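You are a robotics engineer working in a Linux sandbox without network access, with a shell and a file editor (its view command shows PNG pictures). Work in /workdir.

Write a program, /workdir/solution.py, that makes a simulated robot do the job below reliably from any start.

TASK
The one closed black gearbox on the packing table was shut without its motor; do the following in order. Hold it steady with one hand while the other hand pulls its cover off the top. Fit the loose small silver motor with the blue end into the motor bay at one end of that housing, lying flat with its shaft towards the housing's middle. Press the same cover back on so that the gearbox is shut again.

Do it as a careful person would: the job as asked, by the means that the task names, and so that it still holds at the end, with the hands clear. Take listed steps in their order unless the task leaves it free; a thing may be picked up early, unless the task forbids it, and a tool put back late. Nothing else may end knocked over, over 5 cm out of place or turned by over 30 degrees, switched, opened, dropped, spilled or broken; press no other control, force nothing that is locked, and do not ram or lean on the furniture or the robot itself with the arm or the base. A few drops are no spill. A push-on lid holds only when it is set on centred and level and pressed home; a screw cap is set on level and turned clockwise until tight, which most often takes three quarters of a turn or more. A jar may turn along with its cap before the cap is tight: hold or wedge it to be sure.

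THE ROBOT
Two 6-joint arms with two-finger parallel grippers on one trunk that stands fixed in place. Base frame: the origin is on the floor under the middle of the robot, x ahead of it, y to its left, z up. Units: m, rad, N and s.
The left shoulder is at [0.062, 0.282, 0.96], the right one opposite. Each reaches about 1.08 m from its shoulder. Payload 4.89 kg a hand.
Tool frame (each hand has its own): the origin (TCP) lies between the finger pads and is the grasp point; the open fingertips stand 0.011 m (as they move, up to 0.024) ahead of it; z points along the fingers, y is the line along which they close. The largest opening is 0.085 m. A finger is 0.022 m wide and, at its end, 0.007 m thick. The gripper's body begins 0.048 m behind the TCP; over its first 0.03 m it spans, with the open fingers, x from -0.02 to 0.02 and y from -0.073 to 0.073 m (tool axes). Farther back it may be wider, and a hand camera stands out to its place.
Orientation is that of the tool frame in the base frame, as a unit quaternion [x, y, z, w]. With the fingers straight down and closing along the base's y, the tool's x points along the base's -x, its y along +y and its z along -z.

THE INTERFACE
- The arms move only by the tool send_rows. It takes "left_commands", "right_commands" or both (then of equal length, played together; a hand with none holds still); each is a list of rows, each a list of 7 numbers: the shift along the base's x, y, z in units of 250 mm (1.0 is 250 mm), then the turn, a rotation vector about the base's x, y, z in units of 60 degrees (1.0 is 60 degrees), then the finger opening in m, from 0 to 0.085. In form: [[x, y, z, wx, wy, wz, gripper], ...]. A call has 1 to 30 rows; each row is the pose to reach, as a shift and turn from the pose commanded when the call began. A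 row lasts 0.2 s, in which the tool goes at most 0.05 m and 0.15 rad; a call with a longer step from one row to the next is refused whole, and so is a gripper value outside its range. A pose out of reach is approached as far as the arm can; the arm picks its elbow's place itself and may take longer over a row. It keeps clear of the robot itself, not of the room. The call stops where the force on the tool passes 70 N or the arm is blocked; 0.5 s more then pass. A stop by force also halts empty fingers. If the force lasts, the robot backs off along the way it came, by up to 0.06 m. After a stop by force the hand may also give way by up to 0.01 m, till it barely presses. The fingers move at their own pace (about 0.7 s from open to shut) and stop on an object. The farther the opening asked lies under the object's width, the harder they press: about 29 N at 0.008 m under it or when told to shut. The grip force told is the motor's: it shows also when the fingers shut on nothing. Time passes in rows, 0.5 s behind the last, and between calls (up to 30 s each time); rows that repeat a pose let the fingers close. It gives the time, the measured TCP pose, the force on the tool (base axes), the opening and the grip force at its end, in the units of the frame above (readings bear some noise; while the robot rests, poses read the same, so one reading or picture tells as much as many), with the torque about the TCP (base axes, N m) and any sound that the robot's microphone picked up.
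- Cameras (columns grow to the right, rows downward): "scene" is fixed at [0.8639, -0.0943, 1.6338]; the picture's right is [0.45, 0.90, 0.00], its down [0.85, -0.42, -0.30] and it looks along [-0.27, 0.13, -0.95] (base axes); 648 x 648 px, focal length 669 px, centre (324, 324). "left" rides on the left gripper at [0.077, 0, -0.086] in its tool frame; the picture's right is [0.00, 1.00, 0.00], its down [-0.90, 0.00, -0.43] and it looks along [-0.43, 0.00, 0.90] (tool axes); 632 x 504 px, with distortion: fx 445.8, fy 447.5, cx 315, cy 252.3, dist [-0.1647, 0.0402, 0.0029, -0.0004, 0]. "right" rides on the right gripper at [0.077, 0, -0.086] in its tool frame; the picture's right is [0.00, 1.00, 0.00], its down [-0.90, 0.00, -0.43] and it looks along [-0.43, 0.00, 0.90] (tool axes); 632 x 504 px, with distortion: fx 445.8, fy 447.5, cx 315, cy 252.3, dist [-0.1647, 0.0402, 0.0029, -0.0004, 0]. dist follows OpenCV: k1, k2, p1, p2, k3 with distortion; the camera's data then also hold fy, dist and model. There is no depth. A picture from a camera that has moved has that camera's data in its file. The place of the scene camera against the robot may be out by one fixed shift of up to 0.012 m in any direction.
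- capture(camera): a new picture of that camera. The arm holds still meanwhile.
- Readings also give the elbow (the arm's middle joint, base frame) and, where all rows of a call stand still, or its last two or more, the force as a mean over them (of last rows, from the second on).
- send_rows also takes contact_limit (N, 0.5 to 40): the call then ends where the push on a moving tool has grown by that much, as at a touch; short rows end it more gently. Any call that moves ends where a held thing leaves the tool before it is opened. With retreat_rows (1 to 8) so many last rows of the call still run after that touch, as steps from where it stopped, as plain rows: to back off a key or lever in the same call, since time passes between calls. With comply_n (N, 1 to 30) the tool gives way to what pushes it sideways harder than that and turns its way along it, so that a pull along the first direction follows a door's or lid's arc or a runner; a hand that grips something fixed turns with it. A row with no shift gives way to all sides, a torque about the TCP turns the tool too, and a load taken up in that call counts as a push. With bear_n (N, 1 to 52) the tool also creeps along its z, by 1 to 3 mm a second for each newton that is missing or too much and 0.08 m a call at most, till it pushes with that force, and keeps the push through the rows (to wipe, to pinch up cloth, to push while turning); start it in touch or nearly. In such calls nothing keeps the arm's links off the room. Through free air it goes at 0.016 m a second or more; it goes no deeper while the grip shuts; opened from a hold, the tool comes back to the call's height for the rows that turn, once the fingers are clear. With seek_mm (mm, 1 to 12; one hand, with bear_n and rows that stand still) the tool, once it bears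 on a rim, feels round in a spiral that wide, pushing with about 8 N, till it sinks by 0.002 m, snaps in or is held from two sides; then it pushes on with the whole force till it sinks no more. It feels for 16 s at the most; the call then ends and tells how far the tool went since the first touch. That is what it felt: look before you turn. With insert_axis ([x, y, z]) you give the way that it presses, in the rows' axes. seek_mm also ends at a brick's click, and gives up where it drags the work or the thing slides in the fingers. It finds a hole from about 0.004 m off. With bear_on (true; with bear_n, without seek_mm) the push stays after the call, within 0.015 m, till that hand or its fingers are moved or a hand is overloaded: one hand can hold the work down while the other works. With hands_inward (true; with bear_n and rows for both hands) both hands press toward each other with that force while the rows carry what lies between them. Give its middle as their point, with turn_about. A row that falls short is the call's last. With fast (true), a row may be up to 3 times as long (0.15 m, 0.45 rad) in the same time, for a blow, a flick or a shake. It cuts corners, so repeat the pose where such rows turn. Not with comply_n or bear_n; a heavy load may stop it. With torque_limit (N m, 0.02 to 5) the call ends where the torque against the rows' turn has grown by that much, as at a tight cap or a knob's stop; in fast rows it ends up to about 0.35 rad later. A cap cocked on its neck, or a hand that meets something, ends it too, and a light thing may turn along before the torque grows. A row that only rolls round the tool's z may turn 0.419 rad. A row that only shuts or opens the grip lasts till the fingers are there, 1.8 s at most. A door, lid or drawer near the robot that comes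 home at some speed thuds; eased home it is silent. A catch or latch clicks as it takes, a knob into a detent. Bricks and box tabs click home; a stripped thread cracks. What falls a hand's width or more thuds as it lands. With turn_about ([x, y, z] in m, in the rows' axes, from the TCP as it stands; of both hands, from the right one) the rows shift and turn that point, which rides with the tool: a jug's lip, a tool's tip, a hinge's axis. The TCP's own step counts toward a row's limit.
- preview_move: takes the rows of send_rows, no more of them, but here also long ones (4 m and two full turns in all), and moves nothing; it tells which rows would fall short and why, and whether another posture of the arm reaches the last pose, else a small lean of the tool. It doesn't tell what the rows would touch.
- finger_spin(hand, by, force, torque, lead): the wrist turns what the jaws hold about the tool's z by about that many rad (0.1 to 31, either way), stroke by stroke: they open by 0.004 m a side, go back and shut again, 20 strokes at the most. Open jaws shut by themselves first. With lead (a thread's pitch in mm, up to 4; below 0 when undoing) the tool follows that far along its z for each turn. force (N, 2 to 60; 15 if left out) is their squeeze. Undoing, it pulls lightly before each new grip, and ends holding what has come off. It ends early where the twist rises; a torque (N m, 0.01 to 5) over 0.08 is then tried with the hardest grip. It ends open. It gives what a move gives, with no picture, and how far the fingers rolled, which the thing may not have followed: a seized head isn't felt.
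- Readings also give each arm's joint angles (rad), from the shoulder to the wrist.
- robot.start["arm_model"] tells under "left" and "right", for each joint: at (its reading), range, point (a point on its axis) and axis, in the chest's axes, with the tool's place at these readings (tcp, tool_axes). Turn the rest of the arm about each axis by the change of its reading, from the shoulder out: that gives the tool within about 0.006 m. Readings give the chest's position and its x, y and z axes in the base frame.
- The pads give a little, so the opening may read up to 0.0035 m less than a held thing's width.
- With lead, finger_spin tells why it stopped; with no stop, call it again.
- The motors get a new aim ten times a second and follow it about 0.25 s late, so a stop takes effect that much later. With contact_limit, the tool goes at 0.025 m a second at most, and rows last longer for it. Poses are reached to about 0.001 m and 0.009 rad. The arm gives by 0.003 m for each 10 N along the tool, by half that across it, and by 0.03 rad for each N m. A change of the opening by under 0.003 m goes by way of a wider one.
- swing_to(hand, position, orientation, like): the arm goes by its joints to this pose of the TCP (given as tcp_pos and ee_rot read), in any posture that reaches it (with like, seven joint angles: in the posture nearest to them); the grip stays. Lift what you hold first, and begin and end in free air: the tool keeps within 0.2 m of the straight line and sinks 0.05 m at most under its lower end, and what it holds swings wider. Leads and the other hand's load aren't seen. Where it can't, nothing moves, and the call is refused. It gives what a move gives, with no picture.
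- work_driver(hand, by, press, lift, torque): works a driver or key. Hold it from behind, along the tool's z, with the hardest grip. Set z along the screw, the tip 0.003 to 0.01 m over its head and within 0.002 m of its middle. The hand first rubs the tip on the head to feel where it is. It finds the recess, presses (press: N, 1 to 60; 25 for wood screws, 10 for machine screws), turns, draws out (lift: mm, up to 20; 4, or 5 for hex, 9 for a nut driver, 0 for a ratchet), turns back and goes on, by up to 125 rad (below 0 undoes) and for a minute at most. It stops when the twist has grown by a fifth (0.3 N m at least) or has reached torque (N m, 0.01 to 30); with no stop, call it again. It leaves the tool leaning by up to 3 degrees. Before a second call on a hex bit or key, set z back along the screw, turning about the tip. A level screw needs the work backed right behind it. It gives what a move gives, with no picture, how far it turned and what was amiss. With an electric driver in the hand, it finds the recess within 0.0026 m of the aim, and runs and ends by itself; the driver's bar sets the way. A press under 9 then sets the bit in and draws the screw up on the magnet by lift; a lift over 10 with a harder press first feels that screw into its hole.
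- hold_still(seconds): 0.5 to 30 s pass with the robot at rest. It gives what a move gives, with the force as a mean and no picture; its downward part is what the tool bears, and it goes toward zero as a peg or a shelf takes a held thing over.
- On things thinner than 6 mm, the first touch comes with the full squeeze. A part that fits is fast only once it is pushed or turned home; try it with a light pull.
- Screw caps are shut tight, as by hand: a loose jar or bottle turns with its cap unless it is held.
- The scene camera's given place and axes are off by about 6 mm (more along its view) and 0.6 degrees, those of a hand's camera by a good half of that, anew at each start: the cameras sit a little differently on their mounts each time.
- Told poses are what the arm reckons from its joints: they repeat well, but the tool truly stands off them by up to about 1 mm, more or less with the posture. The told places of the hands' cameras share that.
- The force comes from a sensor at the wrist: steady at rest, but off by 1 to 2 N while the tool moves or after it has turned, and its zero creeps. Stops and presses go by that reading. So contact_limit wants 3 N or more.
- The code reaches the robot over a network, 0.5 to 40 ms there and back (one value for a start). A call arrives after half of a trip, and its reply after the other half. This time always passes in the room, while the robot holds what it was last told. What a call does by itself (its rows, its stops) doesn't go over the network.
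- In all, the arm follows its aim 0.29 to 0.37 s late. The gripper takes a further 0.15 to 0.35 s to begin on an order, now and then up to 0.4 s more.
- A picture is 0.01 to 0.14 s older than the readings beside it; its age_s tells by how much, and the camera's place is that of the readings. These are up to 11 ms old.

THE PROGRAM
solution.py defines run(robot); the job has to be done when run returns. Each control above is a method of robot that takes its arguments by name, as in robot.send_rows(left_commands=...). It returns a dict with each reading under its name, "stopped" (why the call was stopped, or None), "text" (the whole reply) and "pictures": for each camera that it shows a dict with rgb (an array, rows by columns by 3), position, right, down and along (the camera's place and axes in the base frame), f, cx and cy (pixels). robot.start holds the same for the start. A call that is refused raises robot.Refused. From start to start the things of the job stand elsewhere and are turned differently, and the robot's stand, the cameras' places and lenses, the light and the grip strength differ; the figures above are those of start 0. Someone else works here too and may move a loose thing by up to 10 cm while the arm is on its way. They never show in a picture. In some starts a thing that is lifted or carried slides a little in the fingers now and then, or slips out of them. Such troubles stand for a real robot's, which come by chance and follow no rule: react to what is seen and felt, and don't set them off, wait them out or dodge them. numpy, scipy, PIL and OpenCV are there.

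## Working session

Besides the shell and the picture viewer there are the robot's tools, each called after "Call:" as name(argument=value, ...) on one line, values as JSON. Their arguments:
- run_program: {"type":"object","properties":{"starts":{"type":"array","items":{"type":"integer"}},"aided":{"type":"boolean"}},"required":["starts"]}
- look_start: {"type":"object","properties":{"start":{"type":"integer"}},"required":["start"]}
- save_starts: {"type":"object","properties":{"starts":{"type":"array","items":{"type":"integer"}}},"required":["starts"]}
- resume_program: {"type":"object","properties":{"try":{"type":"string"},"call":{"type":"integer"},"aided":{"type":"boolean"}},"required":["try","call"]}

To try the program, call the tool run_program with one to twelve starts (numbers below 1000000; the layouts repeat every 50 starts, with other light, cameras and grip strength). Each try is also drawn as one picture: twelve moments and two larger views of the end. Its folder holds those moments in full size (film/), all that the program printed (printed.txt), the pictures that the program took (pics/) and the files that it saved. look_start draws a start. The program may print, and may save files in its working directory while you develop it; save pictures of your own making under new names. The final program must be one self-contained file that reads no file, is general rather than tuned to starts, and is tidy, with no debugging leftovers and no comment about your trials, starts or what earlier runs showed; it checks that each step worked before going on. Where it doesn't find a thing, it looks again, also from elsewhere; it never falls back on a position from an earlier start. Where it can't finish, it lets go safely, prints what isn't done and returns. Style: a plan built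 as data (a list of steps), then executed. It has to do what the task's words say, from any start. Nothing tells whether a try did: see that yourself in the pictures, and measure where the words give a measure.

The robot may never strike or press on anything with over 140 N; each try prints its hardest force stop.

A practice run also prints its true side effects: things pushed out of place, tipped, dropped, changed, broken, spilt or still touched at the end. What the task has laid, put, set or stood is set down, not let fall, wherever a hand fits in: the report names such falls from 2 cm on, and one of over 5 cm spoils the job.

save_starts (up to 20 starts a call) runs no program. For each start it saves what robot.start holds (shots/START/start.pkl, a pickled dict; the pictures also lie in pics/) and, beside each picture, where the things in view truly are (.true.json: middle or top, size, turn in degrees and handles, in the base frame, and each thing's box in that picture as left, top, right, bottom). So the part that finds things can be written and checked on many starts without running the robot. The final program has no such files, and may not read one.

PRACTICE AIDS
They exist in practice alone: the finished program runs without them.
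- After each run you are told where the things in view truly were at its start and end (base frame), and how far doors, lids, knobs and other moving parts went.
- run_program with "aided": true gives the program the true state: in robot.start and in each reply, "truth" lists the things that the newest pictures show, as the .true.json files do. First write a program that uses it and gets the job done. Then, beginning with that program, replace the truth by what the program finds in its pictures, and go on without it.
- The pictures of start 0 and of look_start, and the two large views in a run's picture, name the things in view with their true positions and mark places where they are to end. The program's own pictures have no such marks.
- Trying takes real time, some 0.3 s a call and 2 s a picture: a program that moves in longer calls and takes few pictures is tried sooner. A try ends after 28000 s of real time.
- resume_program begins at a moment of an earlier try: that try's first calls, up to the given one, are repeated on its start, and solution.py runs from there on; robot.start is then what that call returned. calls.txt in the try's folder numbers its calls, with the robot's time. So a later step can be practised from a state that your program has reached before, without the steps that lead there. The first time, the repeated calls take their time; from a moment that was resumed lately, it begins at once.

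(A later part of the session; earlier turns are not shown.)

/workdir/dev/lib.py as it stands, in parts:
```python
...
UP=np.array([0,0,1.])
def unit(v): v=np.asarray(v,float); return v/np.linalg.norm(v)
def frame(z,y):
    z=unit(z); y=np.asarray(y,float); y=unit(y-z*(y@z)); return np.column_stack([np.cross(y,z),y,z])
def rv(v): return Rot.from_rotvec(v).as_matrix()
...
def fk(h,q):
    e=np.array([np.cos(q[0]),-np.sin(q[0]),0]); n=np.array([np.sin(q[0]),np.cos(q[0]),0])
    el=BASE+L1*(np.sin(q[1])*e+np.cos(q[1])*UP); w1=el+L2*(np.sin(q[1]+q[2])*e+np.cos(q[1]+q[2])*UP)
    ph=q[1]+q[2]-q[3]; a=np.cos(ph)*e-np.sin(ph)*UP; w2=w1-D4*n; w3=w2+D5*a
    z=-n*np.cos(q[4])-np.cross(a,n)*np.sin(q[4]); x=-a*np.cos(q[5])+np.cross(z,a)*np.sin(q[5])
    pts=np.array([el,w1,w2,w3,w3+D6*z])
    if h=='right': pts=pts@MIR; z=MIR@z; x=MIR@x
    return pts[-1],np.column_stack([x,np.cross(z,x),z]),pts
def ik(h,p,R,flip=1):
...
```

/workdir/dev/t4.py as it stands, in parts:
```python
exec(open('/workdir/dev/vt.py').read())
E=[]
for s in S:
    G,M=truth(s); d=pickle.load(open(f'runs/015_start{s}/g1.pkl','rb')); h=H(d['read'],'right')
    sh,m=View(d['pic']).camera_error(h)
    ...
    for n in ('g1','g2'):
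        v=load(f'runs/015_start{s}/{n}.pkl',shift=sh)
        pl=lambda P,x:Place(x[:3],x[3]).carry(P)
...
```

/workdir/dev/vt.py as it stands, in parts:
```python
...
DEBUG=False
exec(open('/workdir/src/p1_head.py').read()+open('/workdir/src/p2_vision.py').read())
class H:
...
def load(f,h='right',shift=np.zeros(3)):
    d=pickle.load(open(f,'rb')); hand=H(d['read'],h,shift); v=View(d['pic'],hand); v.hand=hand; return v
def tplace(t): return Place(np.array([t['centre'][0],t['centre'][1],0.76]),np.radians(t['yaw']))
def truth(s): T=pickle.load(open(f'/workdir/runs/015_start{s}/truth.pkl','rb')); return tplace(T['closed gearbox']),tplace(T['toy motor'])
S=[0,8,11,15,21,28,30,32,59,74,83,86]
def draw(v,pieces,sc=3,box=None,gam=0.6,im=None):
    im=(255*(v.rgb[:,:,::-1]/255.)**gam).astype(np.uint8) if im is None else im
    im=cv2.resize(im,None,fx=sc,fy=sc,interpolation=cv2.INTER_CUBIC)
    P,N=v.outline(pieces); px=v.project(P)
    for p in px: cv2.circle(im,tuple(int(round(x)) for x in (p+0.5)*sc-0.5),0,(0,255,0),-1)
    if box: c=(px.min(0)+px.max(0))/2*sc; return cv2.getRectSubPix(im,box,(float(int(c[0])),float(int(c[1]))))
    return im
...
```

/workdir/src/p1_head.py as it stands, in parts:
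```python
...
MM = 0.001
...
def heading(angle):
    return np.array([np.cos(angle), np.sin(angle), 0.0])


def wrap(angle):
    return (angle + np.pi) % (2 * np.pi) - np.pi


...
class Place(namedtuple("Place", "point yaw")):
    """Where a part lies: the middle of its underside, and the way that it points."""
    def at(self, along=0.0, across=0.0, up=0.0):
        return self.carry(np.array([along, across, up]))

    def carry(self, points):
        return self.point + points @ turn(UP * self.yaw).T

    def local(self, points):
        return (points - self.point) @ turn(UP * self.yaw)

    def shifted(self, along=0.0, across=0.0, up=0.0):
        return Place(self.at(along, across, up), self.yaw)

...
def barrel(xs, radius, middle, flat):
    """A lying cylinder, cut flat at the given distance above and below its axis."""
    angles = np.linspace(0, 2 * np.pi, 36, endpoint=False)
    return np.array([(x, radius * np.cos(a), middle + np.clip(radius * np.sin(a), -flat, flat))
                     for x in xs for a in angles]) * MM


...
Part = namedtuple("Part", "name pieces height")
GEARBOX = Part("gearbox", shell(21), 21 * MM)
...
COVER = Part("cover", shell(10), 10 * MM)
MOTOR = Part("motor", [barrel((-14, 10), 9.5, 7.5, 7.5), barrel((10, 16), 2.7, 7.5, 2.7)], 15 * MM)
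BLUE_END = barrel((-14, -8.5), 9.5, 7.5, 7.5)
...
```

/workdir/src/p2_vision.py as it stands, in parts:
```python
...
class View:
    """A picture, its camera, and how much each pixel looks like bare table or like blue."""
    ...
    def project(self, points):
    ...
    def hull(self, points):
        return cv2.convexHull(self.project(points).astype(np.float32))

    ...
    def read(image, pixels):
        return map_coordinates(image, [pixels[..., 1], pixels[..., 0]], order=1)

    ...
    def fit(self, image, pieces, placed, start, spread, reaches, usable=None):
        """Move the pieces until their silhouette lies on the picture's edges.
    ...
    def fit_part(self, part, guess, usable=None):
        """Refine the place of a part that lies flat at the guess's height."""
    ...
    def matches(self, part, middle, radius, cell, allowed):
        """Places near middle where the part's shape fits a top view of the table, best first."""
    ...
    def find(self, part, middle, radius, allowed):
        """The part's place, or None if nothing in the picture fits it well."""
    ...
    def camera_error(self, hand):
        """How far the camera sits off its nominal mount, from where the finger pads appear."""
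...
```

```bash
cd /workdir && cat > dev/t5.py <<'EOF'
exec(open('/workdir/dev/vt.py').read())
DEBUG=len(sys.argv)>1
for s in ([int(a) for a in sys.argv[1:]] or S):
    G,M=truth(s); d=pickle.load(open(f'runs/015_start{s}/g1.pkl','rb')); h=H(d['read'],'right')
    sh,m=View(d['pic']).camera_error(h); out=[]
    for n,part,t,r in (('sr',GEARBOX,G,.4),('sr',MOTOR,M,.4),('g1',GEARBOX,G,.12),('g2',GEARBOX,G,.12),('m1',MOTOR,M,.12),('m2',MOTOR,M,.12)):
        try: v=load(f'runs/015_start{s}/{n}.pkl',shift=sh)
        except FileNotFoundError: continue
        t0=time.time(); p=v.find(part,t.point+np.array([.011,.007,0]),r,anyw)
        if p is None: out.append(n+' none'); continue
        _,m,_=v.fit_part(part,p); e=Place(t.point,np.pi/4).local(p.point)*1000
        out.append(f'{n} {e[0]:4.1f} {e[1]:4.1f} {np.degrees(wrap(p.yaw-t.yaw)):4.1f} q{m:.2f}')
    print(s,' | '.join(out))
print(time.time()-t0)
EOF
time python3 dev/t5.py
```

```text
0 sr  0.6 -0.0  2.0 q0.79 | sr  1.1 -3.1 -10.6 q0.65 | g1  0.7 -1.0  0.2 q0.96 | g2  0.6 -0.6  0.2 q0.89 | m1 none | m2 none
8 sr -2.2  3.6 -0.1 q0.99 | sr  1.5  4.7  4.1 q0.77 | g1 -1.3  0.5  0.1 q0.88 | g2 -2.2  0.4  0.1 q0.79 | m1  0.2  2.0  0.5 q0.71 | m2 -1.1  1.5  0.1 q0.64
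11 sr  3.6  1.4  0.3 q0.89 | sr none | g1  2.1  0.9  0.1 q0.96 | g2  1.9  0.7  0.1 q0.95 | m1 none | m2 none
15 sr -0.6  1.1  1.7 q0.79 | sr none | g1  0.2 -0.1  0.4 q0.90 | g2  0.2  0.3  0.3 q0.90 | m1  1.1  0.5  1.8 q0.57 | m2  0.6  0.5  3.0 q0.54
21 sr -2.4 -0.8 -0.4 q0.96 | sr  0.8  1.6  2.0 q0.84 | g1 -1.0 -0.2  0.0 q0.95 | g2  0.5  0.1  0.0 q0.90 | m1  2.2  1.9 -0.0 q0.68 | m2  2.0  1.9  0.3 q0.55
28 sr -1.2 -1.5 -1.4 q0.79 | sr -0.4  0.9 -4.1 q0.76 | g1 -1.2 -0.6 -0.1 q0.90 | g2 -0.8 -0.3 -0.1 q0.86 | m1 -2.5  0.1  4.5 q0.54
30 sr -3.1 -1.1  0.0 q0.98 | sr -1.9 -3.3 -4.8 q0.82 | g1 -0.3 -0.7 -0.0 q0.97 | g2  0.5 -0.3 -0.0 q0.92 | m1  0.3 -1.6 -5.3 q0.54 | m2  1.9 -0.9 -0.4 q0.55
32 sr  0.5  0.6  1.3 q0.86 | sr  3.7  2.5  4.3 q0.82 | g1  0.4 -0.1  0.1 q0.96 | g2  1.0  0.2  0.1 q0.89 | m1  2.1  1.7  5.0 q0.55 | m2  0.8  0.8  4.9 q0.58
59 sr  2.5 -0.9 -0.0 q0.81 | sr  3.9  0.2  4.7 q0.76 | g1  0.8 -0.5 -0.3 q0.97 | g2  1.3 -0.3 -0.3 q0.96 | m1 -2.1  0.3  0.0 q0.52 | m2 -2.1  0.7  0.1 q0.50
74 sr -0.0 -2.3 -0.2 q0.85 | sr  0.9 -1.6 -3.7 q0.65 | g1  7.7 -0.9 -0.3 q0.69 | g2 -1.2 -0.8 -0.3 q0.78 | m1 -0.9 -1.1 -0.7 q0.64 | m2 -0.5 -0.8 -4.3 q0.56
83 sr  2.6 -0.4 -0.5 q0.96 | sr  6.3  1.5  1.5 q0.77 | g1  0.9  0.3  0.0 q0.97 | g2  0.9  0.1  0.0 q0.92 | m1  4.3  2.2 -0.5 q0.68 | m2  1.4  1.0 -0.2 q0.64
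86 sr  1.6  1.2  1.1 q0.66 | sr none | g1  0.7  0.5  0.2 q0.96 | g2  1.2  0.4  0.1 q0.89 | m1  1.9  0.4  2.7 q0.64 | m2  0.9  0.1  1.6 q0.61
1.6852800846099854
real	2m23.093s
user	2m21.751s
sys	0m0.248s
```

```bash
cd /workdir && cat > dev/t6.py <<'EOF'
exec(open('/workdir/dev/vt.py').read())
T=[]
for s in S:
    G,M=truth(s); d=pickle.load(open(f'runs/015_start{s}/g1.pkl','rb')); h=H(d['read'],'right')
    sh,m=View(d['pic']).camera_error(h); out=[]
    for n in ('sr','m1','m2'):
        try: v=load(f'runs/015_start{s}/{n}.pkl',shift=sh)
        except FileNotFoundError: continue
        c=list(islice(v.matches(MOTOR,M.point+np.array([.031,.017,0]),.12,.0025,anyw),3))
        g=list(v.matches(MOTOR,M.point,.012,.001,anyw))
        if not g: out.append(n+' none'); continue
        g,l=g[0]; e=M.local(g.point)*1000; p,m,_=v.fit_part(MOTOR,g); e2=M.local(p.point)*1000
        out.append(f'{n} {[round(float(x[1]),2) for x in c]} {l:.2f} {e[0]:4.1f} {e[1]:4.1f} {np.degrees(wrap(g.yaw-M.yaw)):4.0f} > {e2[0]:4.1f} {e2[1]:4.1f} {np.degrees(wrap(p.yaw-M.yaw)):4.0f}')
        if n=='m1':
            im=(v.tint/1.2*255).astype(np.uint8); im=np.dstack([np.maximum(im,v.blue*255).astype(np.uint8),im//2,im])
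            T.append(draw(v,[p.carry(q) for q in MOTOR.pieces],3,(260,260),im=im))
    print(s,' | '.join(out))
cv2.imwrite('pics/a.png',np.vstack([np.hstack(T[:6]),np.hstack(T[6:])]))
EOF
time python3 dev/t6.py
```

```text
0 sr [1.05] 0.94 -1.8 -2.4   -0 > -3.0 -1.5  -11 | m1 [1.05] 1.23 -2.0 -1.0    7 > -3.9 -1.1    5 | m2 [0.93] 1.03 -2.8 -0.3   -0 > -3.3  0.7    0
8 sr [1.21, 0.75, 0.7] 1.22 -1.4 -3.3   -4 > -3.9 -3.0    4 | m1 [1.09, 0.68, 0.6] 1.27  0.4 -2.0   -4 > -1.3 -1.6    0 | m2 [1.1, 0.57] 1.30  0.4 -2.0   -4 >  0.7 -1.8    0
11 sr [0.53, 0.4] 0.56 -4.2  0.4   -6 > -4.0 -0.4   -1 | m1 [1.18, 0.44] 1.32 -5.6  0.6    2 > -4.2 -0.1   -0 | m2 [1.06, 0.47] 1.18 -5.6  0.6    2 > -2.9  0.2    2
15 sr none | m1 [1.09, 0.5, 0.43] 1.24 -1.4  0.1    2 > -1.1 -0.4    2 | m2 [1.07, 0.46, 0.42] 1.20 -2.2 -0.5    2 > -0.8 -0.5    2
21 sr [1.11] 1.16  0.2 -1.0    2 > -1.6 -0.9    2 | m1 [1.14] 1.27 -2.0 -0.3    2 > -2.9 -0.3   -0 | m2 [1.13, 0.4] 1.29 -2.0 -0.3    2 > -2.7 -0.4    0
28 sr [1.14, 0.41, 0.41] 1.11  0.0  0.0   -0 > -0.9 -0.0   -4 | m1 [1.11, 0.45] 1.28 -1.5 -1.7   -0 > -1.1 -2.3    5
30 sr [1.12, 0.77, 0.55] 1.16  1.1  4.0   -2 > -0.8  3.7   -5 | m1 [1.11, 0.77, 0.66] 1.27 -2.0  1.1   -2 > -1.6  0.9   -6 | m2 [1.07, 0.69, 0.58] 1.21 -2.0  0.1   -2 > -1.8 -0.6   -0
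32 sr [1.18, 0.52] 1.17 -1.9  1.1    3 > -4.3  1.1    4 | m1 [1.12, 0.75] 1.26 -1.0  0.1   -4 > -2.6  0.4    5 | m2 [1.03, 0.7, 0.41] 1.22 -1.0  0.1    3 > -1.1  0.0    5
59 sr [1.16, 0.44] 1.07  1.4 -0.0    7 >  3.9  0.2    5 | m1 [1.07, 0.54] 1.21 -1.4  0.0    0 > -2.1  0.3    0 | m2 [0.97, 0.48] 1.17 -1.4  0.0    0 > -2.1  0.7    0
74 sr [1.13, 0.73, 0.57] 1.08 -1.9 -2.1    4 > -0.4 -2.1   -0 | m1 [1.05, 0.6, 0.52] 1.25 -3.0 -0.2    4 > -1.4 -0.3   -1 | m2 [1.08, 0.52] 1.24 -2.0 -0.1   -4 > -0.9 -0.3   -4
83 sr [1.12, 0.74, 0.72] 1.09 -4.9  0.9    4 > -6.5  0.7    2 | m1 [1.16, 0.62, 0.44] 1.26 -3.1 -0.4   -4 > -4.7 -0.7   -0 | m2 [1.11, 0.46] 1.26 -3.6  0.5    4 > -3.9 -0.5   -0
86 sr none | m1 [1.07] 1.20 -1.4  0.2   -2 > -1.9 -0.1    3 | m2 [1.01, 0.44, 0.43] 1.18 -2.8  0.4   -2 > -0.9  0.1    2
real	0m28.555s
user	0m28.313s
sys	0m0.147s
```

View /workdir/pics/a.png

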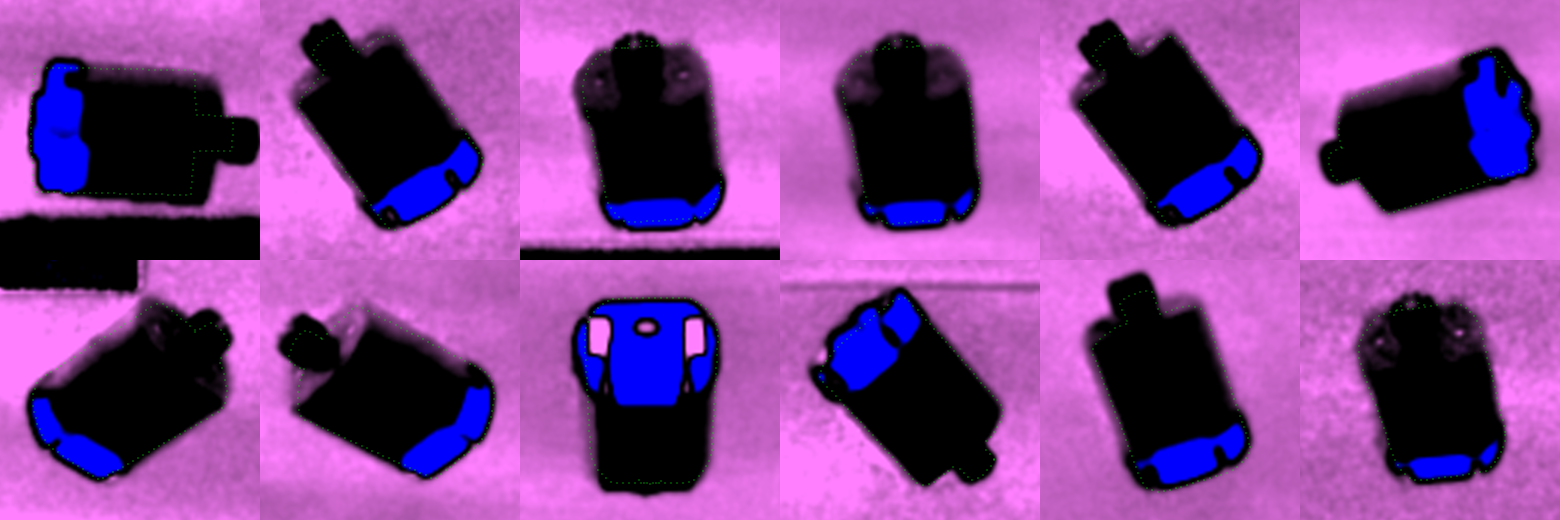

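```bash
cd /workdir && cat > dev/t7.py <<'EOF'
exec(open('/workdir/dev/vt.py').read())
from scipy.optimize import minimize
D=[]
for s in S:
    G,M=truth(s); d=pickle.load(open(f'runs/015_start{s}/g1.pkl','rb')); h=H(d['read'],'right')
    sh,m=View(d['pic']).camera_error(h)
    v=load(f'runs/015_start{s}/g2.pkl',shift=sh)
    x,m,_=v.fit(v.wood,GEARBOX.pieces,lambda P,x:Place(x[:3],x[3]).carry(P),[*G.point,G.yaw],[.01,.01,.01,.1],[12,8,4,2.5,2.5],lambda P:P[:,2]>.02)
    sh2=sh-(x[:3]-G.point)@h.axes
    for n in ('m1','m2'):
        try: v=load(f'runs/015_start{s}/{n}.pkl',shift=sh2)
        except FileNotFoundError: continue
        c=v.project(M.at(up=.0075)).astype(int)-60
        D.append((v,M,c,(np.clip(2*v.tint-.5,0,1)-.5)[c[1]:c[1]+120,c[0]:c[0]+120],v.blue[c[1]:c[1]+120,c[0]:c[0]+120]-.4))
def mask(v,M,c,pieces):
    im=np.zeros((480,480),np.uint8)
    for p in pieces: cv2.fillConvexPoly(im,(((v.hull(M.carry(p))-c+.5)*4-.5)*16).astype(np.int32),255,shift=4)
    return cv2.resize(im,(120,120),interpolation=cv2.INTER_AREA)/255.
def pcs(x): return [barrel((x[0],x[1]),x[2],7.5,x[3]),barrel((x[1],x[4]),x[5],7.5,x[5])]
f=lambda x:sum((mask(v,M,c,pcs(x))*b).sum() for v,M,c,b,_ in D)
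r=minimize(f,[-15,10.5,9.7,7.6,17,3],method='Powell',options=dict(xtol=.02,ftol=1e-5)); print(r.x); x0=r.x
def g(x):
    t=0
    for v,M,c,b,bl in D:
        e=mask(v,M,c,[barrel((x0[0],x[0]),9.5,7.5,7.5)])
        if heading(M.yaw)@(v.position-M.point)>0: e=e*(1-mask(v,M,c,[barrel((x[0],x0[1]),9.5,7.5,7.5)]))
        t-=(e*bl).sum()
    return t
print([(k,round(g([k]))) for k in np.arange(-12,-7,.5)])
print(pickle.load(open('runs/015_start0/truth.pkl','rb'))['toy motor'],pickle.load(open('runs/015_start0/truth.pkl','rb'))['motor bay'])
EOF
time python3 dev/t7.py
```

```text
[-16.842    8.188    9.9281   8.0404  15.2571   3.4607]
[(np.float64(-12.0), -3708), (np.float64(-11.5), -4039), (np.float64(-11.0), -4250), (np.float64(-10.5), -4252), (np.float64(-10.0), -4044), (np.float64(-9.5), -3756), (np.float64(-9.0), -3391), (np.float64(-8.5), -2978), (np.float64(-8.0), -2540), (np.float64(-7.5), -2103)]
{'name': 'toy motor', 'centre': [0.909, 0.096, 0.768], 'size': [0.032, 0.019, 0.015], 'yaw': 128.0, 'tilt': 0, 'foot_top_z': [0.76, 0.775]} {'name': 'motor bay', 'top': [0.718, 0.005, 0.762], 'size': [0.035, 0.021], 'yaw': 45.0}
real	0m11.379s
user	0m10.999s
sys	0m0.323s
```

```bash
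cd /workdir && python3 - <<'EOF'
s=open('src/p1_head.py').read()
a=s.index('MOTOR = Part')
s=s[:a]+'''MOTOR = Part("motor", [barrel((-12.4, 12.4), 9.8, 7.5, 7.7), barrel((12, 19.5), 3.3, 7.5, 3.3)],
             15 * MM)
BLUE_END = barrel((-12.4, -6.5), 9.5, 7.5, 7.5)
CAN = barrel((-6.5, 12.4), 9.5, 7.5, 7.5)
'''
open('src/p1_head.py','w').write(s)
s=open('dev/vt.py').read()
s=s.replace("tplace(T['toy motor'])","tplace(T['toy motor']).shifted(-.0043)")
open('dev/vt.py','w').write(s)
EOF
python3 dev/t6.py
```

```text
0 sr [1.05] 1.02  1.0 -2.0   -0 > -0.1 -1.2   -8 | m1 [1.06] 1.28  0.2 -1.4   -0 >  1.1 -1.1   -2 | m2 [0.91] 1.06  0.8 -0.6    7 >  0.6  0.1   -2
8 sr [1.18, 0.74, 0.71] 1.25  0.6 -2.9    3 > -1.0 -2.9    3 | m1 [1.11, 0.65, 0.61] 1.23  2.3 -1.6   -4 >  1.8 -1.3   -0 | m2 [1.07, 0.6] 1.22  3.3 -1.4    3 >  2.1 -1.7    1
11 sr [0.51, 0.4] 0.54 -2.8  0.3    2 > -3.2 -0.4   -0 | m1 [1.1, 0.46] 1.33 -2.8  0.3    2 > -2.6  0.1    1 | m2 [0.98, 0.43] 1.17 -2.8  0.3    2 > -2.0  0.1    1
15 sr none | m1 [1.04, 0.5, 0.44] 1.19  0.8  0.6    2 >  0.5 -0.3    2 | m2 [1.0] 1.17  0.0  0.0    2 >  0.5 -0.5    2
21 sr [1.07] 1.15  2.1 -0.6    2 >  0.9 -1.0    2 | m1 [1.08] 1.25  1.0  0.2    2 >  0.1  0.1   -0 | m2 [1.07] 1.25  1.0  0.2    2 >  0.2 -0.1    1
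28 sr [1.12, 0.43] 1.15  2.2 -0.2   -0 >  2.0  0.0   -4 | m1 [1.04, 0.46] 1.25  0.7 -1.9   -0 >  0.8 -2.3    1
30 sr [1.07, 0.75, 0.56] 1.17  3.1  3.9   -2 >  1.9  3.9   -3 | m1 [0.96, 0.76, 0.64] 1.21  1.0  1.0   -2 >  0.5  1.3   -2 | m2 [0.97, 0.7, 0.56] 1.18  0.0  0.0   -2 >  0.4  0.5   -2
32 sr [1.11, 0.53] 1.19  0.1  1.0    3 > -1.5  0.8    4 | m1 [1.07, 0.76] 1.23  2.0 -0.1   -4 >  0.5  0.0    1 | m2 [0.98, 0.73] 1.20  1.9 -1.1   -4 >  0.9 -0.3    1
59 sr [1.14] 1.13  4.2 -0.0    0 >  5.2 -0.0    0 | m1 [1.03, 0.45] 1.21  1.4 -0.0    0 >  0.8 -0.1    0 | m2 [0.94, 0.44] 1.17  1.4 -0.0    0 >  0.8  0.3    0
74 sr [1.12, 0.72, 0.54] 1.12  0.1 -2.0   -4 >  0.0 -1.5   -3 | m1 [0.98, 0.62, 0.49] 1.24 -1.0 -0.1    4 > -0.1 -0.2   -1 | m2 [1.01, 0.53] 1.23  0.0  0.0   -4 > -0.3 -0.2   -1
83 sr [1.05, 0.74, 0.72] 1.12 -2.7  0.9    4 > -3.9  0.6    2 | m1 [1.1, 0.62, 0.45] 1.24 -0.9 -0.4   -4 > -1.2 -0.7    1 | m2 [1.06, 0.42] 1.24  0.0  0.0    4 > -0.6 -0.4    1
86 sr none | m1 [1.05] 1.17  0.8  0.6   -2 >  0.1 -0.1    2 | m2 [1.0, 0.43, 0.41] 1.18  0.0  0.0   -2 >  0.4 -0.0    2
```

```bash
cd /workdir && cat > dev/t8.py <<'EOF'
exec(open('/workdir/dev/lib.py').read())
u=unit([1,1,0]); v=unit([-1,1,0])
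def qs(p,R):
    q=ik('left',p,R,-1)
    if abs(q[1]+q[2]-q[3]-np.pi/2)>1: q=ik('left',p,R,1)
    return q
RV=frame(-v,-u); print(RV[:,0])
for VL in (-.15,-.2,-.25):
  for u0 in (.5,.55,.6):
    T=u*u0+v*(VL+.029)+UP*.758
    r=u*u0+v*(VL-.02); 
    print(VL,u0,'r %.3f'%np.hypot(r[0]-.06,r[1]+.42),qs(T,RV),qs(T+v*.05,RV)[4].round(3),qs(T+v*.05+UP*.1+u*.05,rv(UP*.5)@RV).round(2))
q=qs(T,RV); print(fk('left',q)[2]@np.column_stack([u,v,UP]))
EOF
python3 dev/t8.py; grep -n "RV=" dev/e6.py; grep -c . runs/010_start29/printed.txt; head -12 runs/010_start29/printed.txt; ls runs/010_start29/ runs/010_start29/film
```

```text
[ 0. -0.  1.]
-0.15 0.5 r 0.773 [-0.7838  0.9669  2.6776  2.0737 -0.0016  0.    ] 0.348 [-1.04  0.65  3.01  2.09 -0.25  0.  ]
-0.15 0.55 r 0.822 [-0.7842  0.8746  2.5655  1.8693 -0.0012  0.    ] 0.251 [-0.93  0.43  2.84  1.7  -0.35  0.  ]
-0.15 0.6 r 0.871 [-0.7844  0.8318  2.4464  1.7074 -0.001   0.    ] 0.198 [-0.89  0.41  2.7   1.54 -0.39  0.  ]
-0.2 0.5 r 0.764 [-0.5116  0.8833  2.5806  1.8931 -0.2738  0.    ] -0.002 [-0.52  0.42  2.82  1.67 -0.76  0.  ]
-0.2 0.55 r 0.813 [-0.5659  0.8409  2.4833  1.7534 -0.2195  0.    ] -0.001 [-0.6   0.41  2.72  1.56 -0.69  0.  ]
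-0.2 0.6 r 0.863 [-0.6032  0.8221  2.3751  1.6264 -0.1822  0.    ] -0.001 [-0.64  0.42  2.61  1.46 -0.65  0.  ]
-0.25 0.5 r 0.758 [-0.3066  0.8378  2.4721  1.7392 -0.4788  0.    ] -0.274 [-0.24  0.41  2.68  1.52 -1.04  0.  ]
-0.25 0.55 r 0.808 [-0.386   0.8231  2.3869  1.6392 -0.3993  0.    ] -0.22 [-0.35  0.42  2.6   1.45 -0.93  0.  ]
-0.25 0.6 r 0.857 [-0.4454  0.8208  2.2887  1.5387 -0.34    0.    ] -0.182 [-0.43  0.45  2.51  1.39 -0.85  0.  ]
[[ 0.6326  0.1509  1.2497]
 [ 0.6444  0.1467  0.8577]
 [ 0.6     0.021   0.8577]
 [ 0.6     0.021   0.758 ]
 [ 0.6    -0.221   0.758 ]]
7:    RV=frame(-v,u); Tv=end-v*(0.032-0.0237)+UP*(0.009-0.011)
31
[ 0.  0. -1.] [-0.7831  0.8407  2.4824  1.7522 -0.0023  3.1416] [-0.9958  0.8608  2.5377  1.8277  0.2104  3.1416]
[-0.9002  0.4094  2.7418  1.5804 -0.3852  3.1416]
[-0.918  0.374  2.724  1.449 -0.361  3.056]
 t=6.2 left p=[0.4648 0.3625 0.8583] z=[ 0.7114 -0.7025  0.0184] F=[0.3, -2.9, 3.7] T=[0.44, 0.39, 0.29] w=0.0451 gf=0.1 stop=None
[-0.995  0.45   2.576  1.365  0.204  3.054]
 t=7.8 left p=[0.4649 0.3633 0.7585] z=[ 0.7118 -0.7022  0.0197] F=[0.8, -3.2, 3.4] T=[0.39, 0.36, 0.28] w=0.0451 gf=0.0 stop=None
[-0.997  0.869  2.515  1.723  0.206  3.053]
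grip t=14.2 right p=[0.6835 0.0234 0.7867] z=[ 0.0008 -0.0018 -1.    ] F=[0.8, 0.9, 0.4] T=[-0.12, 0.16, -0.01] w=0.0259 gf=42.0 stop=None
 t=20.0 right p=[0.5334 0.2938 0.7871] z=[-0.0018  0.0008 -1.    ] F=[3.1, 1.7, -0.5] T=[-0.23, 0.55, -0.02] w=0.0259 gf=42.1 stop=None
   truth: [('closed gearbox', [0.533, 0.294, 0.766], 135.0, 0), ('toy motor', [0.576, 0.166, 0.768], 27.0, 0), ('gearbox cover', [0.533, 0.294, 0.776], 135.0, 0)]
 t=23.1 left p=[0.4999 0.3271 0.7585] z=[ 0.7124 -0.7017  0.    ] F=[0.3, -0.6, 0.6] T=[0.06, 0.08, 0.03] w=0.0451 gf=0.1 stop=None
[-0.782  0.836  2.471  1.674 -0.009  3.079]
runs/010_start29/:
calls.txt
film
film.png
m0.pkl
m1.pkl
m2.pkl
m3.pkl
pics
printed.txt
r0.pkl
r1.pkl
r2.pkl
r3.pkl
r4.pkl
solution.py
v0.pkl
v1.pkl
v2.pkl
v3.pkl
v4.pkl
v5.pkl

runs/010_start29/film:
00_0s.png
01_6s.png
02_12s.png
03_19s.png
04_25s.png
05_31s.png
06_31s.png
07_36s.png
08_43s.png
09_49s.png
10_56s.png
11_60s.png
```

```bash
cd /workdir && cat runs/013_start29/printed.txt | cut -c1-170; tail -19 runs/010_start29/printed.txt | cut -c1-200; cat runs/011_start29/printed.txt | cut -c1-120
```

```text
0.0 real 0.15 z 0.7967 Fv -0.4 Fz -0.7 L -0.8
0.5 real 1.14 z 0.7966 Fv -1.1 Fz -1.1 L -0.5
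1.0 real 1.14 z 0.7966 Fv -1.0 Fz -1.1 L -0.1
1.5 real 2.05 z 0.7966 Fv -0.6 Fz -1.3 L -0.1
2.0 real 2.05 z 0.7967 Fv -0.6 Fz -1.4 L -0.2
2.5 real 2.76 z 0.7967 Fv -1.8 Fz -1.2 L 0.9
3.0 real 2.83 z 0.7966 Fv -2.2 Fz -1.2 L 0.9
3.5 real 3.19 z 0.7966 Fv -3.7 Fz -2.1 L 2.0
4.0 real 3.33 z 0.7966 Fv -4.1 Fz -1.7 L 2.6
4.5 real 3.96 z 0.7966 Fv -5.1 Fz -1.2 L 4.0
5.0 real 4.18 z 0.7966 Fv -5.7 Fz -1.1 L 4.7
5.5 real 4.18 z 0.7966 Fv -5.9 Fz -1.2 L 5.0
6.0 real 4.74 z 0.7967 Fv -7.8 Fz -0.9 L 6.6
6.5 real 4.74 z 0.7967 Fv -7.8 Fz -1.3 L 6.4
7.0 real 4.95 z 0.7967 Fv -8.3 Fz -1.4 L 7.1
7.5 real 5.80 z 0.7966 Fv -10.2 Fz -1.0 L 8.3
8.0 real 5.80 z 0.7966 Fv -10.3 Fz -0.5 L 8.6
   truth: [('closed gearbox', [0.531, 0.296, 0.766], 135.0, 0), ('toy motor', [0.558, 0.27, 0.775], 135.0, 1), ('gearbox cover', [0.601, 0.318, 0.765], 135.0, 0)]
real 2.97
   truth: [('closed gearbox', [0.533, 0.294, 0.766], 135.0, 0), ('toy motor', [0.56, 0.267, 0.77], 136.0, 0), ('gearbox cover', [0.601, 0.318, 0.765], 135.0, 0)]
 t=24.7 left p=[0.4998 0.3271 0.7585] z=[ 0.7124 -0.7017  0.    ] F=[0.4, 0.7, 0.8] T=[0.03, 0.12, -0.16] w=0.02 gf=41.8 stop=None
[-0.782  0.836  2.471  1.674 -0.009  3.079]
 t=31.2 right p=[0.5075 0.3199 0.7962] z=[-0.0018  0.0008 -1.    ] F=[1.2, 1.1, 0.2] T=[-0.27, 0.49, -0.04] w=0.02 gf=41.3 stop=None
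1 [0.4995, 0.3268, 0.7595] [0.6, -1.4, 6.9] 0.02 R 0.7974 [1.6, 3.3, -6.7] 0.02
2 [0.4991, 0.3275, 0.7606] [0.6, -1.7, 14.0] 0.02 R 0.7986 [1.7, 3.4, -14.6] 0.02
3 [0.4997, 0.3273, 0.7583] [0.2, 0.3, 0.4] 0.02 R 0.8087 [3.1, 1.5, 0.1] 0.02
   >> heard: pop
4 [0.4997, 0.3274, 0.7583] [0.0, -0.2, 0.6] 0.02 R 0.8127 [3.0, 2.1, -0.4] 0.02
5 [0.4997, 0.3274, 0.7583] [-0.1, -0.1, 1.0] 0.02 R 0.8166 [3.1, 2.6, -1.0] 0.02
[-0.784  0.836  2.471  1.672 -0.009  3.077]
   truth: [('closed gearbox', [0.533, 0.294, 0.766], 135.0, 0), ('toy motor', [0.576, 0.166, 0.768], 27.0, 0), ('gearbox cover', [0.534, 0.294, 0.796], 135.0, 0)]
park t=41.4 right p=[0.5751 0.3444 0.7849] z=[ 0. -0. -1.] F=[-0.5, 0.1, 0.6] T=[-0.04, -0.1, 0.01] w=0.02 gf=42.2 stop=stopped in row 9 (right hand): the force on the tool changed by as much as was a
   truth: [('closed gearbox', [0.533, 0.294, 0.766], 135.0, 0), ('toy motor', [0.576, 0.166, 0.768], 27.0, 0), ('gearbox cover', [0.601, 0.318, 0.765], 135.0, 0)]
motor t=51.1 right p=[0.5735 0.1651 0.7889] z=[ 0.0015  0.0024 -1.    ] F=[-1.5, -1.3, -0.4] T=[0.17, -0.29, 0.02] w=0.0196 gf=42.0 stop=None
   truth: [('closed gearbox', [0.533, 0.294, 0.766], 135.0, 0), ('toy motor', [0.576, 0.166, 0.768], 27.0, 0), ('gearbox cover', [0.601, 0.318, 0.765], 135.0, 0)]
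   truth: [('closed gearbox', [0.533, 0.294, 0.766], 135.0, 0), ('toy motor', [0.561, 0.266, 0.777], 135.0, 0), ('gearbox cover', [0.601, 0.318, 0.765], 135.0, 0)]
seat t=59.5 right p=[0.5631 0.2643 0.7956] z=[-0.0008 -0.0018 -1.    ] F=[0.4, -0.4, -0.2] T=[0.03, 0.07, 0.0] w=0.0192 gf=41.8 stop=stopped in row 8 (right hand): the force on the tool changed by as 
   >> stopped in row 8 (right hand): the force on the tool changed by as much as was asked; the commanded pose now lies on the row's line, as far along as the tool got
   truth: [('closed gearbox', [0.533, 0.294, 0.766], 135.0, 0), ('toy motor', [0.561, 0.266, 0.774], 135.0, 0), ('gearbox cover', [0.601, 0.318, 0.765], 135.0, 0)]
   truth: [('closed gearbox', [0.533, 0.294, 0.766], 135.0, 0), ('toy motor', [0.561, 0.266, 0.771], 135.0, 5), ('gearbo
motor 0.0430 0.0437 [0.7, -0.3, 0.8] [-1.3, 0.3, -1.2]
motor 0.0420 0.0435 [0.0, 0.1, 2.8] [-0.6, 0.5, -0.2]
motor 0.0410 0.0435 [0.1, -0.2, 2.4] [-0.1, 0.3, -0.1]
motor 0.0400 0.0434 [-0.9, -1.3, 6.9] [0.1, 0.3, -0.6]
motor 0.0390 0.0434 [1.2, -2.2, 7.0] [-0.2, 0.1, -0.2]
motor 0.0380 0.0434 [1.4, -0.4, 8.5] [-0.5, 0.2, -0.5]
motor 0.0370 0.0433 [-0.3, -2.4, 10.4] [0.1, 0.7, -1.0]
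motor 0.0360 0.0433 [1.6, -1.2, 12.5] [0.3, 0.6, -1.9]
motor 0.0350 0.0432 [0.2, -0.7, 14.0] [-0.3, 1.0, -2.4]
   truth: [('closed gearbox', [0.533, 0.294, 0.765], 135.0, 0), ('toy motor', [0.561, 0.266, 0.77], 135.0, 5), ('gearbox
   truth: [('closed gearbox', [0.533, 0.294, 0.766], 135.0, 0), ('toy motor', [0.56, 0.266, 0.771], 135.0, 5), ('gearbox
   truth: [('closed gearbox', [0.533, 0.294, 0.766], 135.0, 0), ('toy motor', [0.561, 0.266, 0.771], 135.0, 5), ('gearbo
cover 0.0400 0.0400 [1.0, -0.1, 0.2] [-0.1, -0.3, 0.1]
cover 0.0390 0.0388 [0.5, -0.5, -0.3] [-0.5, -0.6, 0.2]
cover 0.0380 0.0383 [1.2, -0.5, 0.0] [0.0, -0.6, -0.2]
cover 0.0370 0.0381 [1.0, -0.3, 1.8] [0.5, -1.2, 0.1]
cover 0.0360 0.0380 [0.7, -0.5, 4.0] [1.0, -1.2, -0.9]
cover 0.0350 0.0378 [-1.0, 0.6, 5.0] [1.1, -1.1, -1.5]
cover 0.0340 0.0367 [-0.9, -0.1, 5.7] [1.6, -0.8, -1.9]
   >> heard: snap
cover 0.0330 0.0367 [-0.9, 0.4, 5.8] [1.8, -0.7, -1.5]
cover 0.0320 0.0367 [-1.9, 0.3, 9.4] [3.0, -1.6, -2.1]
cover 0.0310 0.0366 [-1.2, -1.1, 10.7] [2.3, -0.9, -1.7]
cover 0.0300 0.0366 [-0.6, 1.1, 12.4] [1.9, -0.3, -2.5]
cover 0.0290 0.0366 [-1.7, -2.8, 14.4] [2.1, 0.6, -3.2]
cover 0.0280 0.0366 [-1.8, -2.2, 14.7] [1.9, 1.6, -3.2]
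cover 0.0270 0.0366 [-0.1, -1.4, 14.9] [1.0, 2.5, -1.4]
   truth: [('closed gearbox', [0.533, 0.294, 0.765], 135.0, 0), ('toy motor', [0.56, 0.267, 0.77], 135.0, 5), ('gearbox 
```

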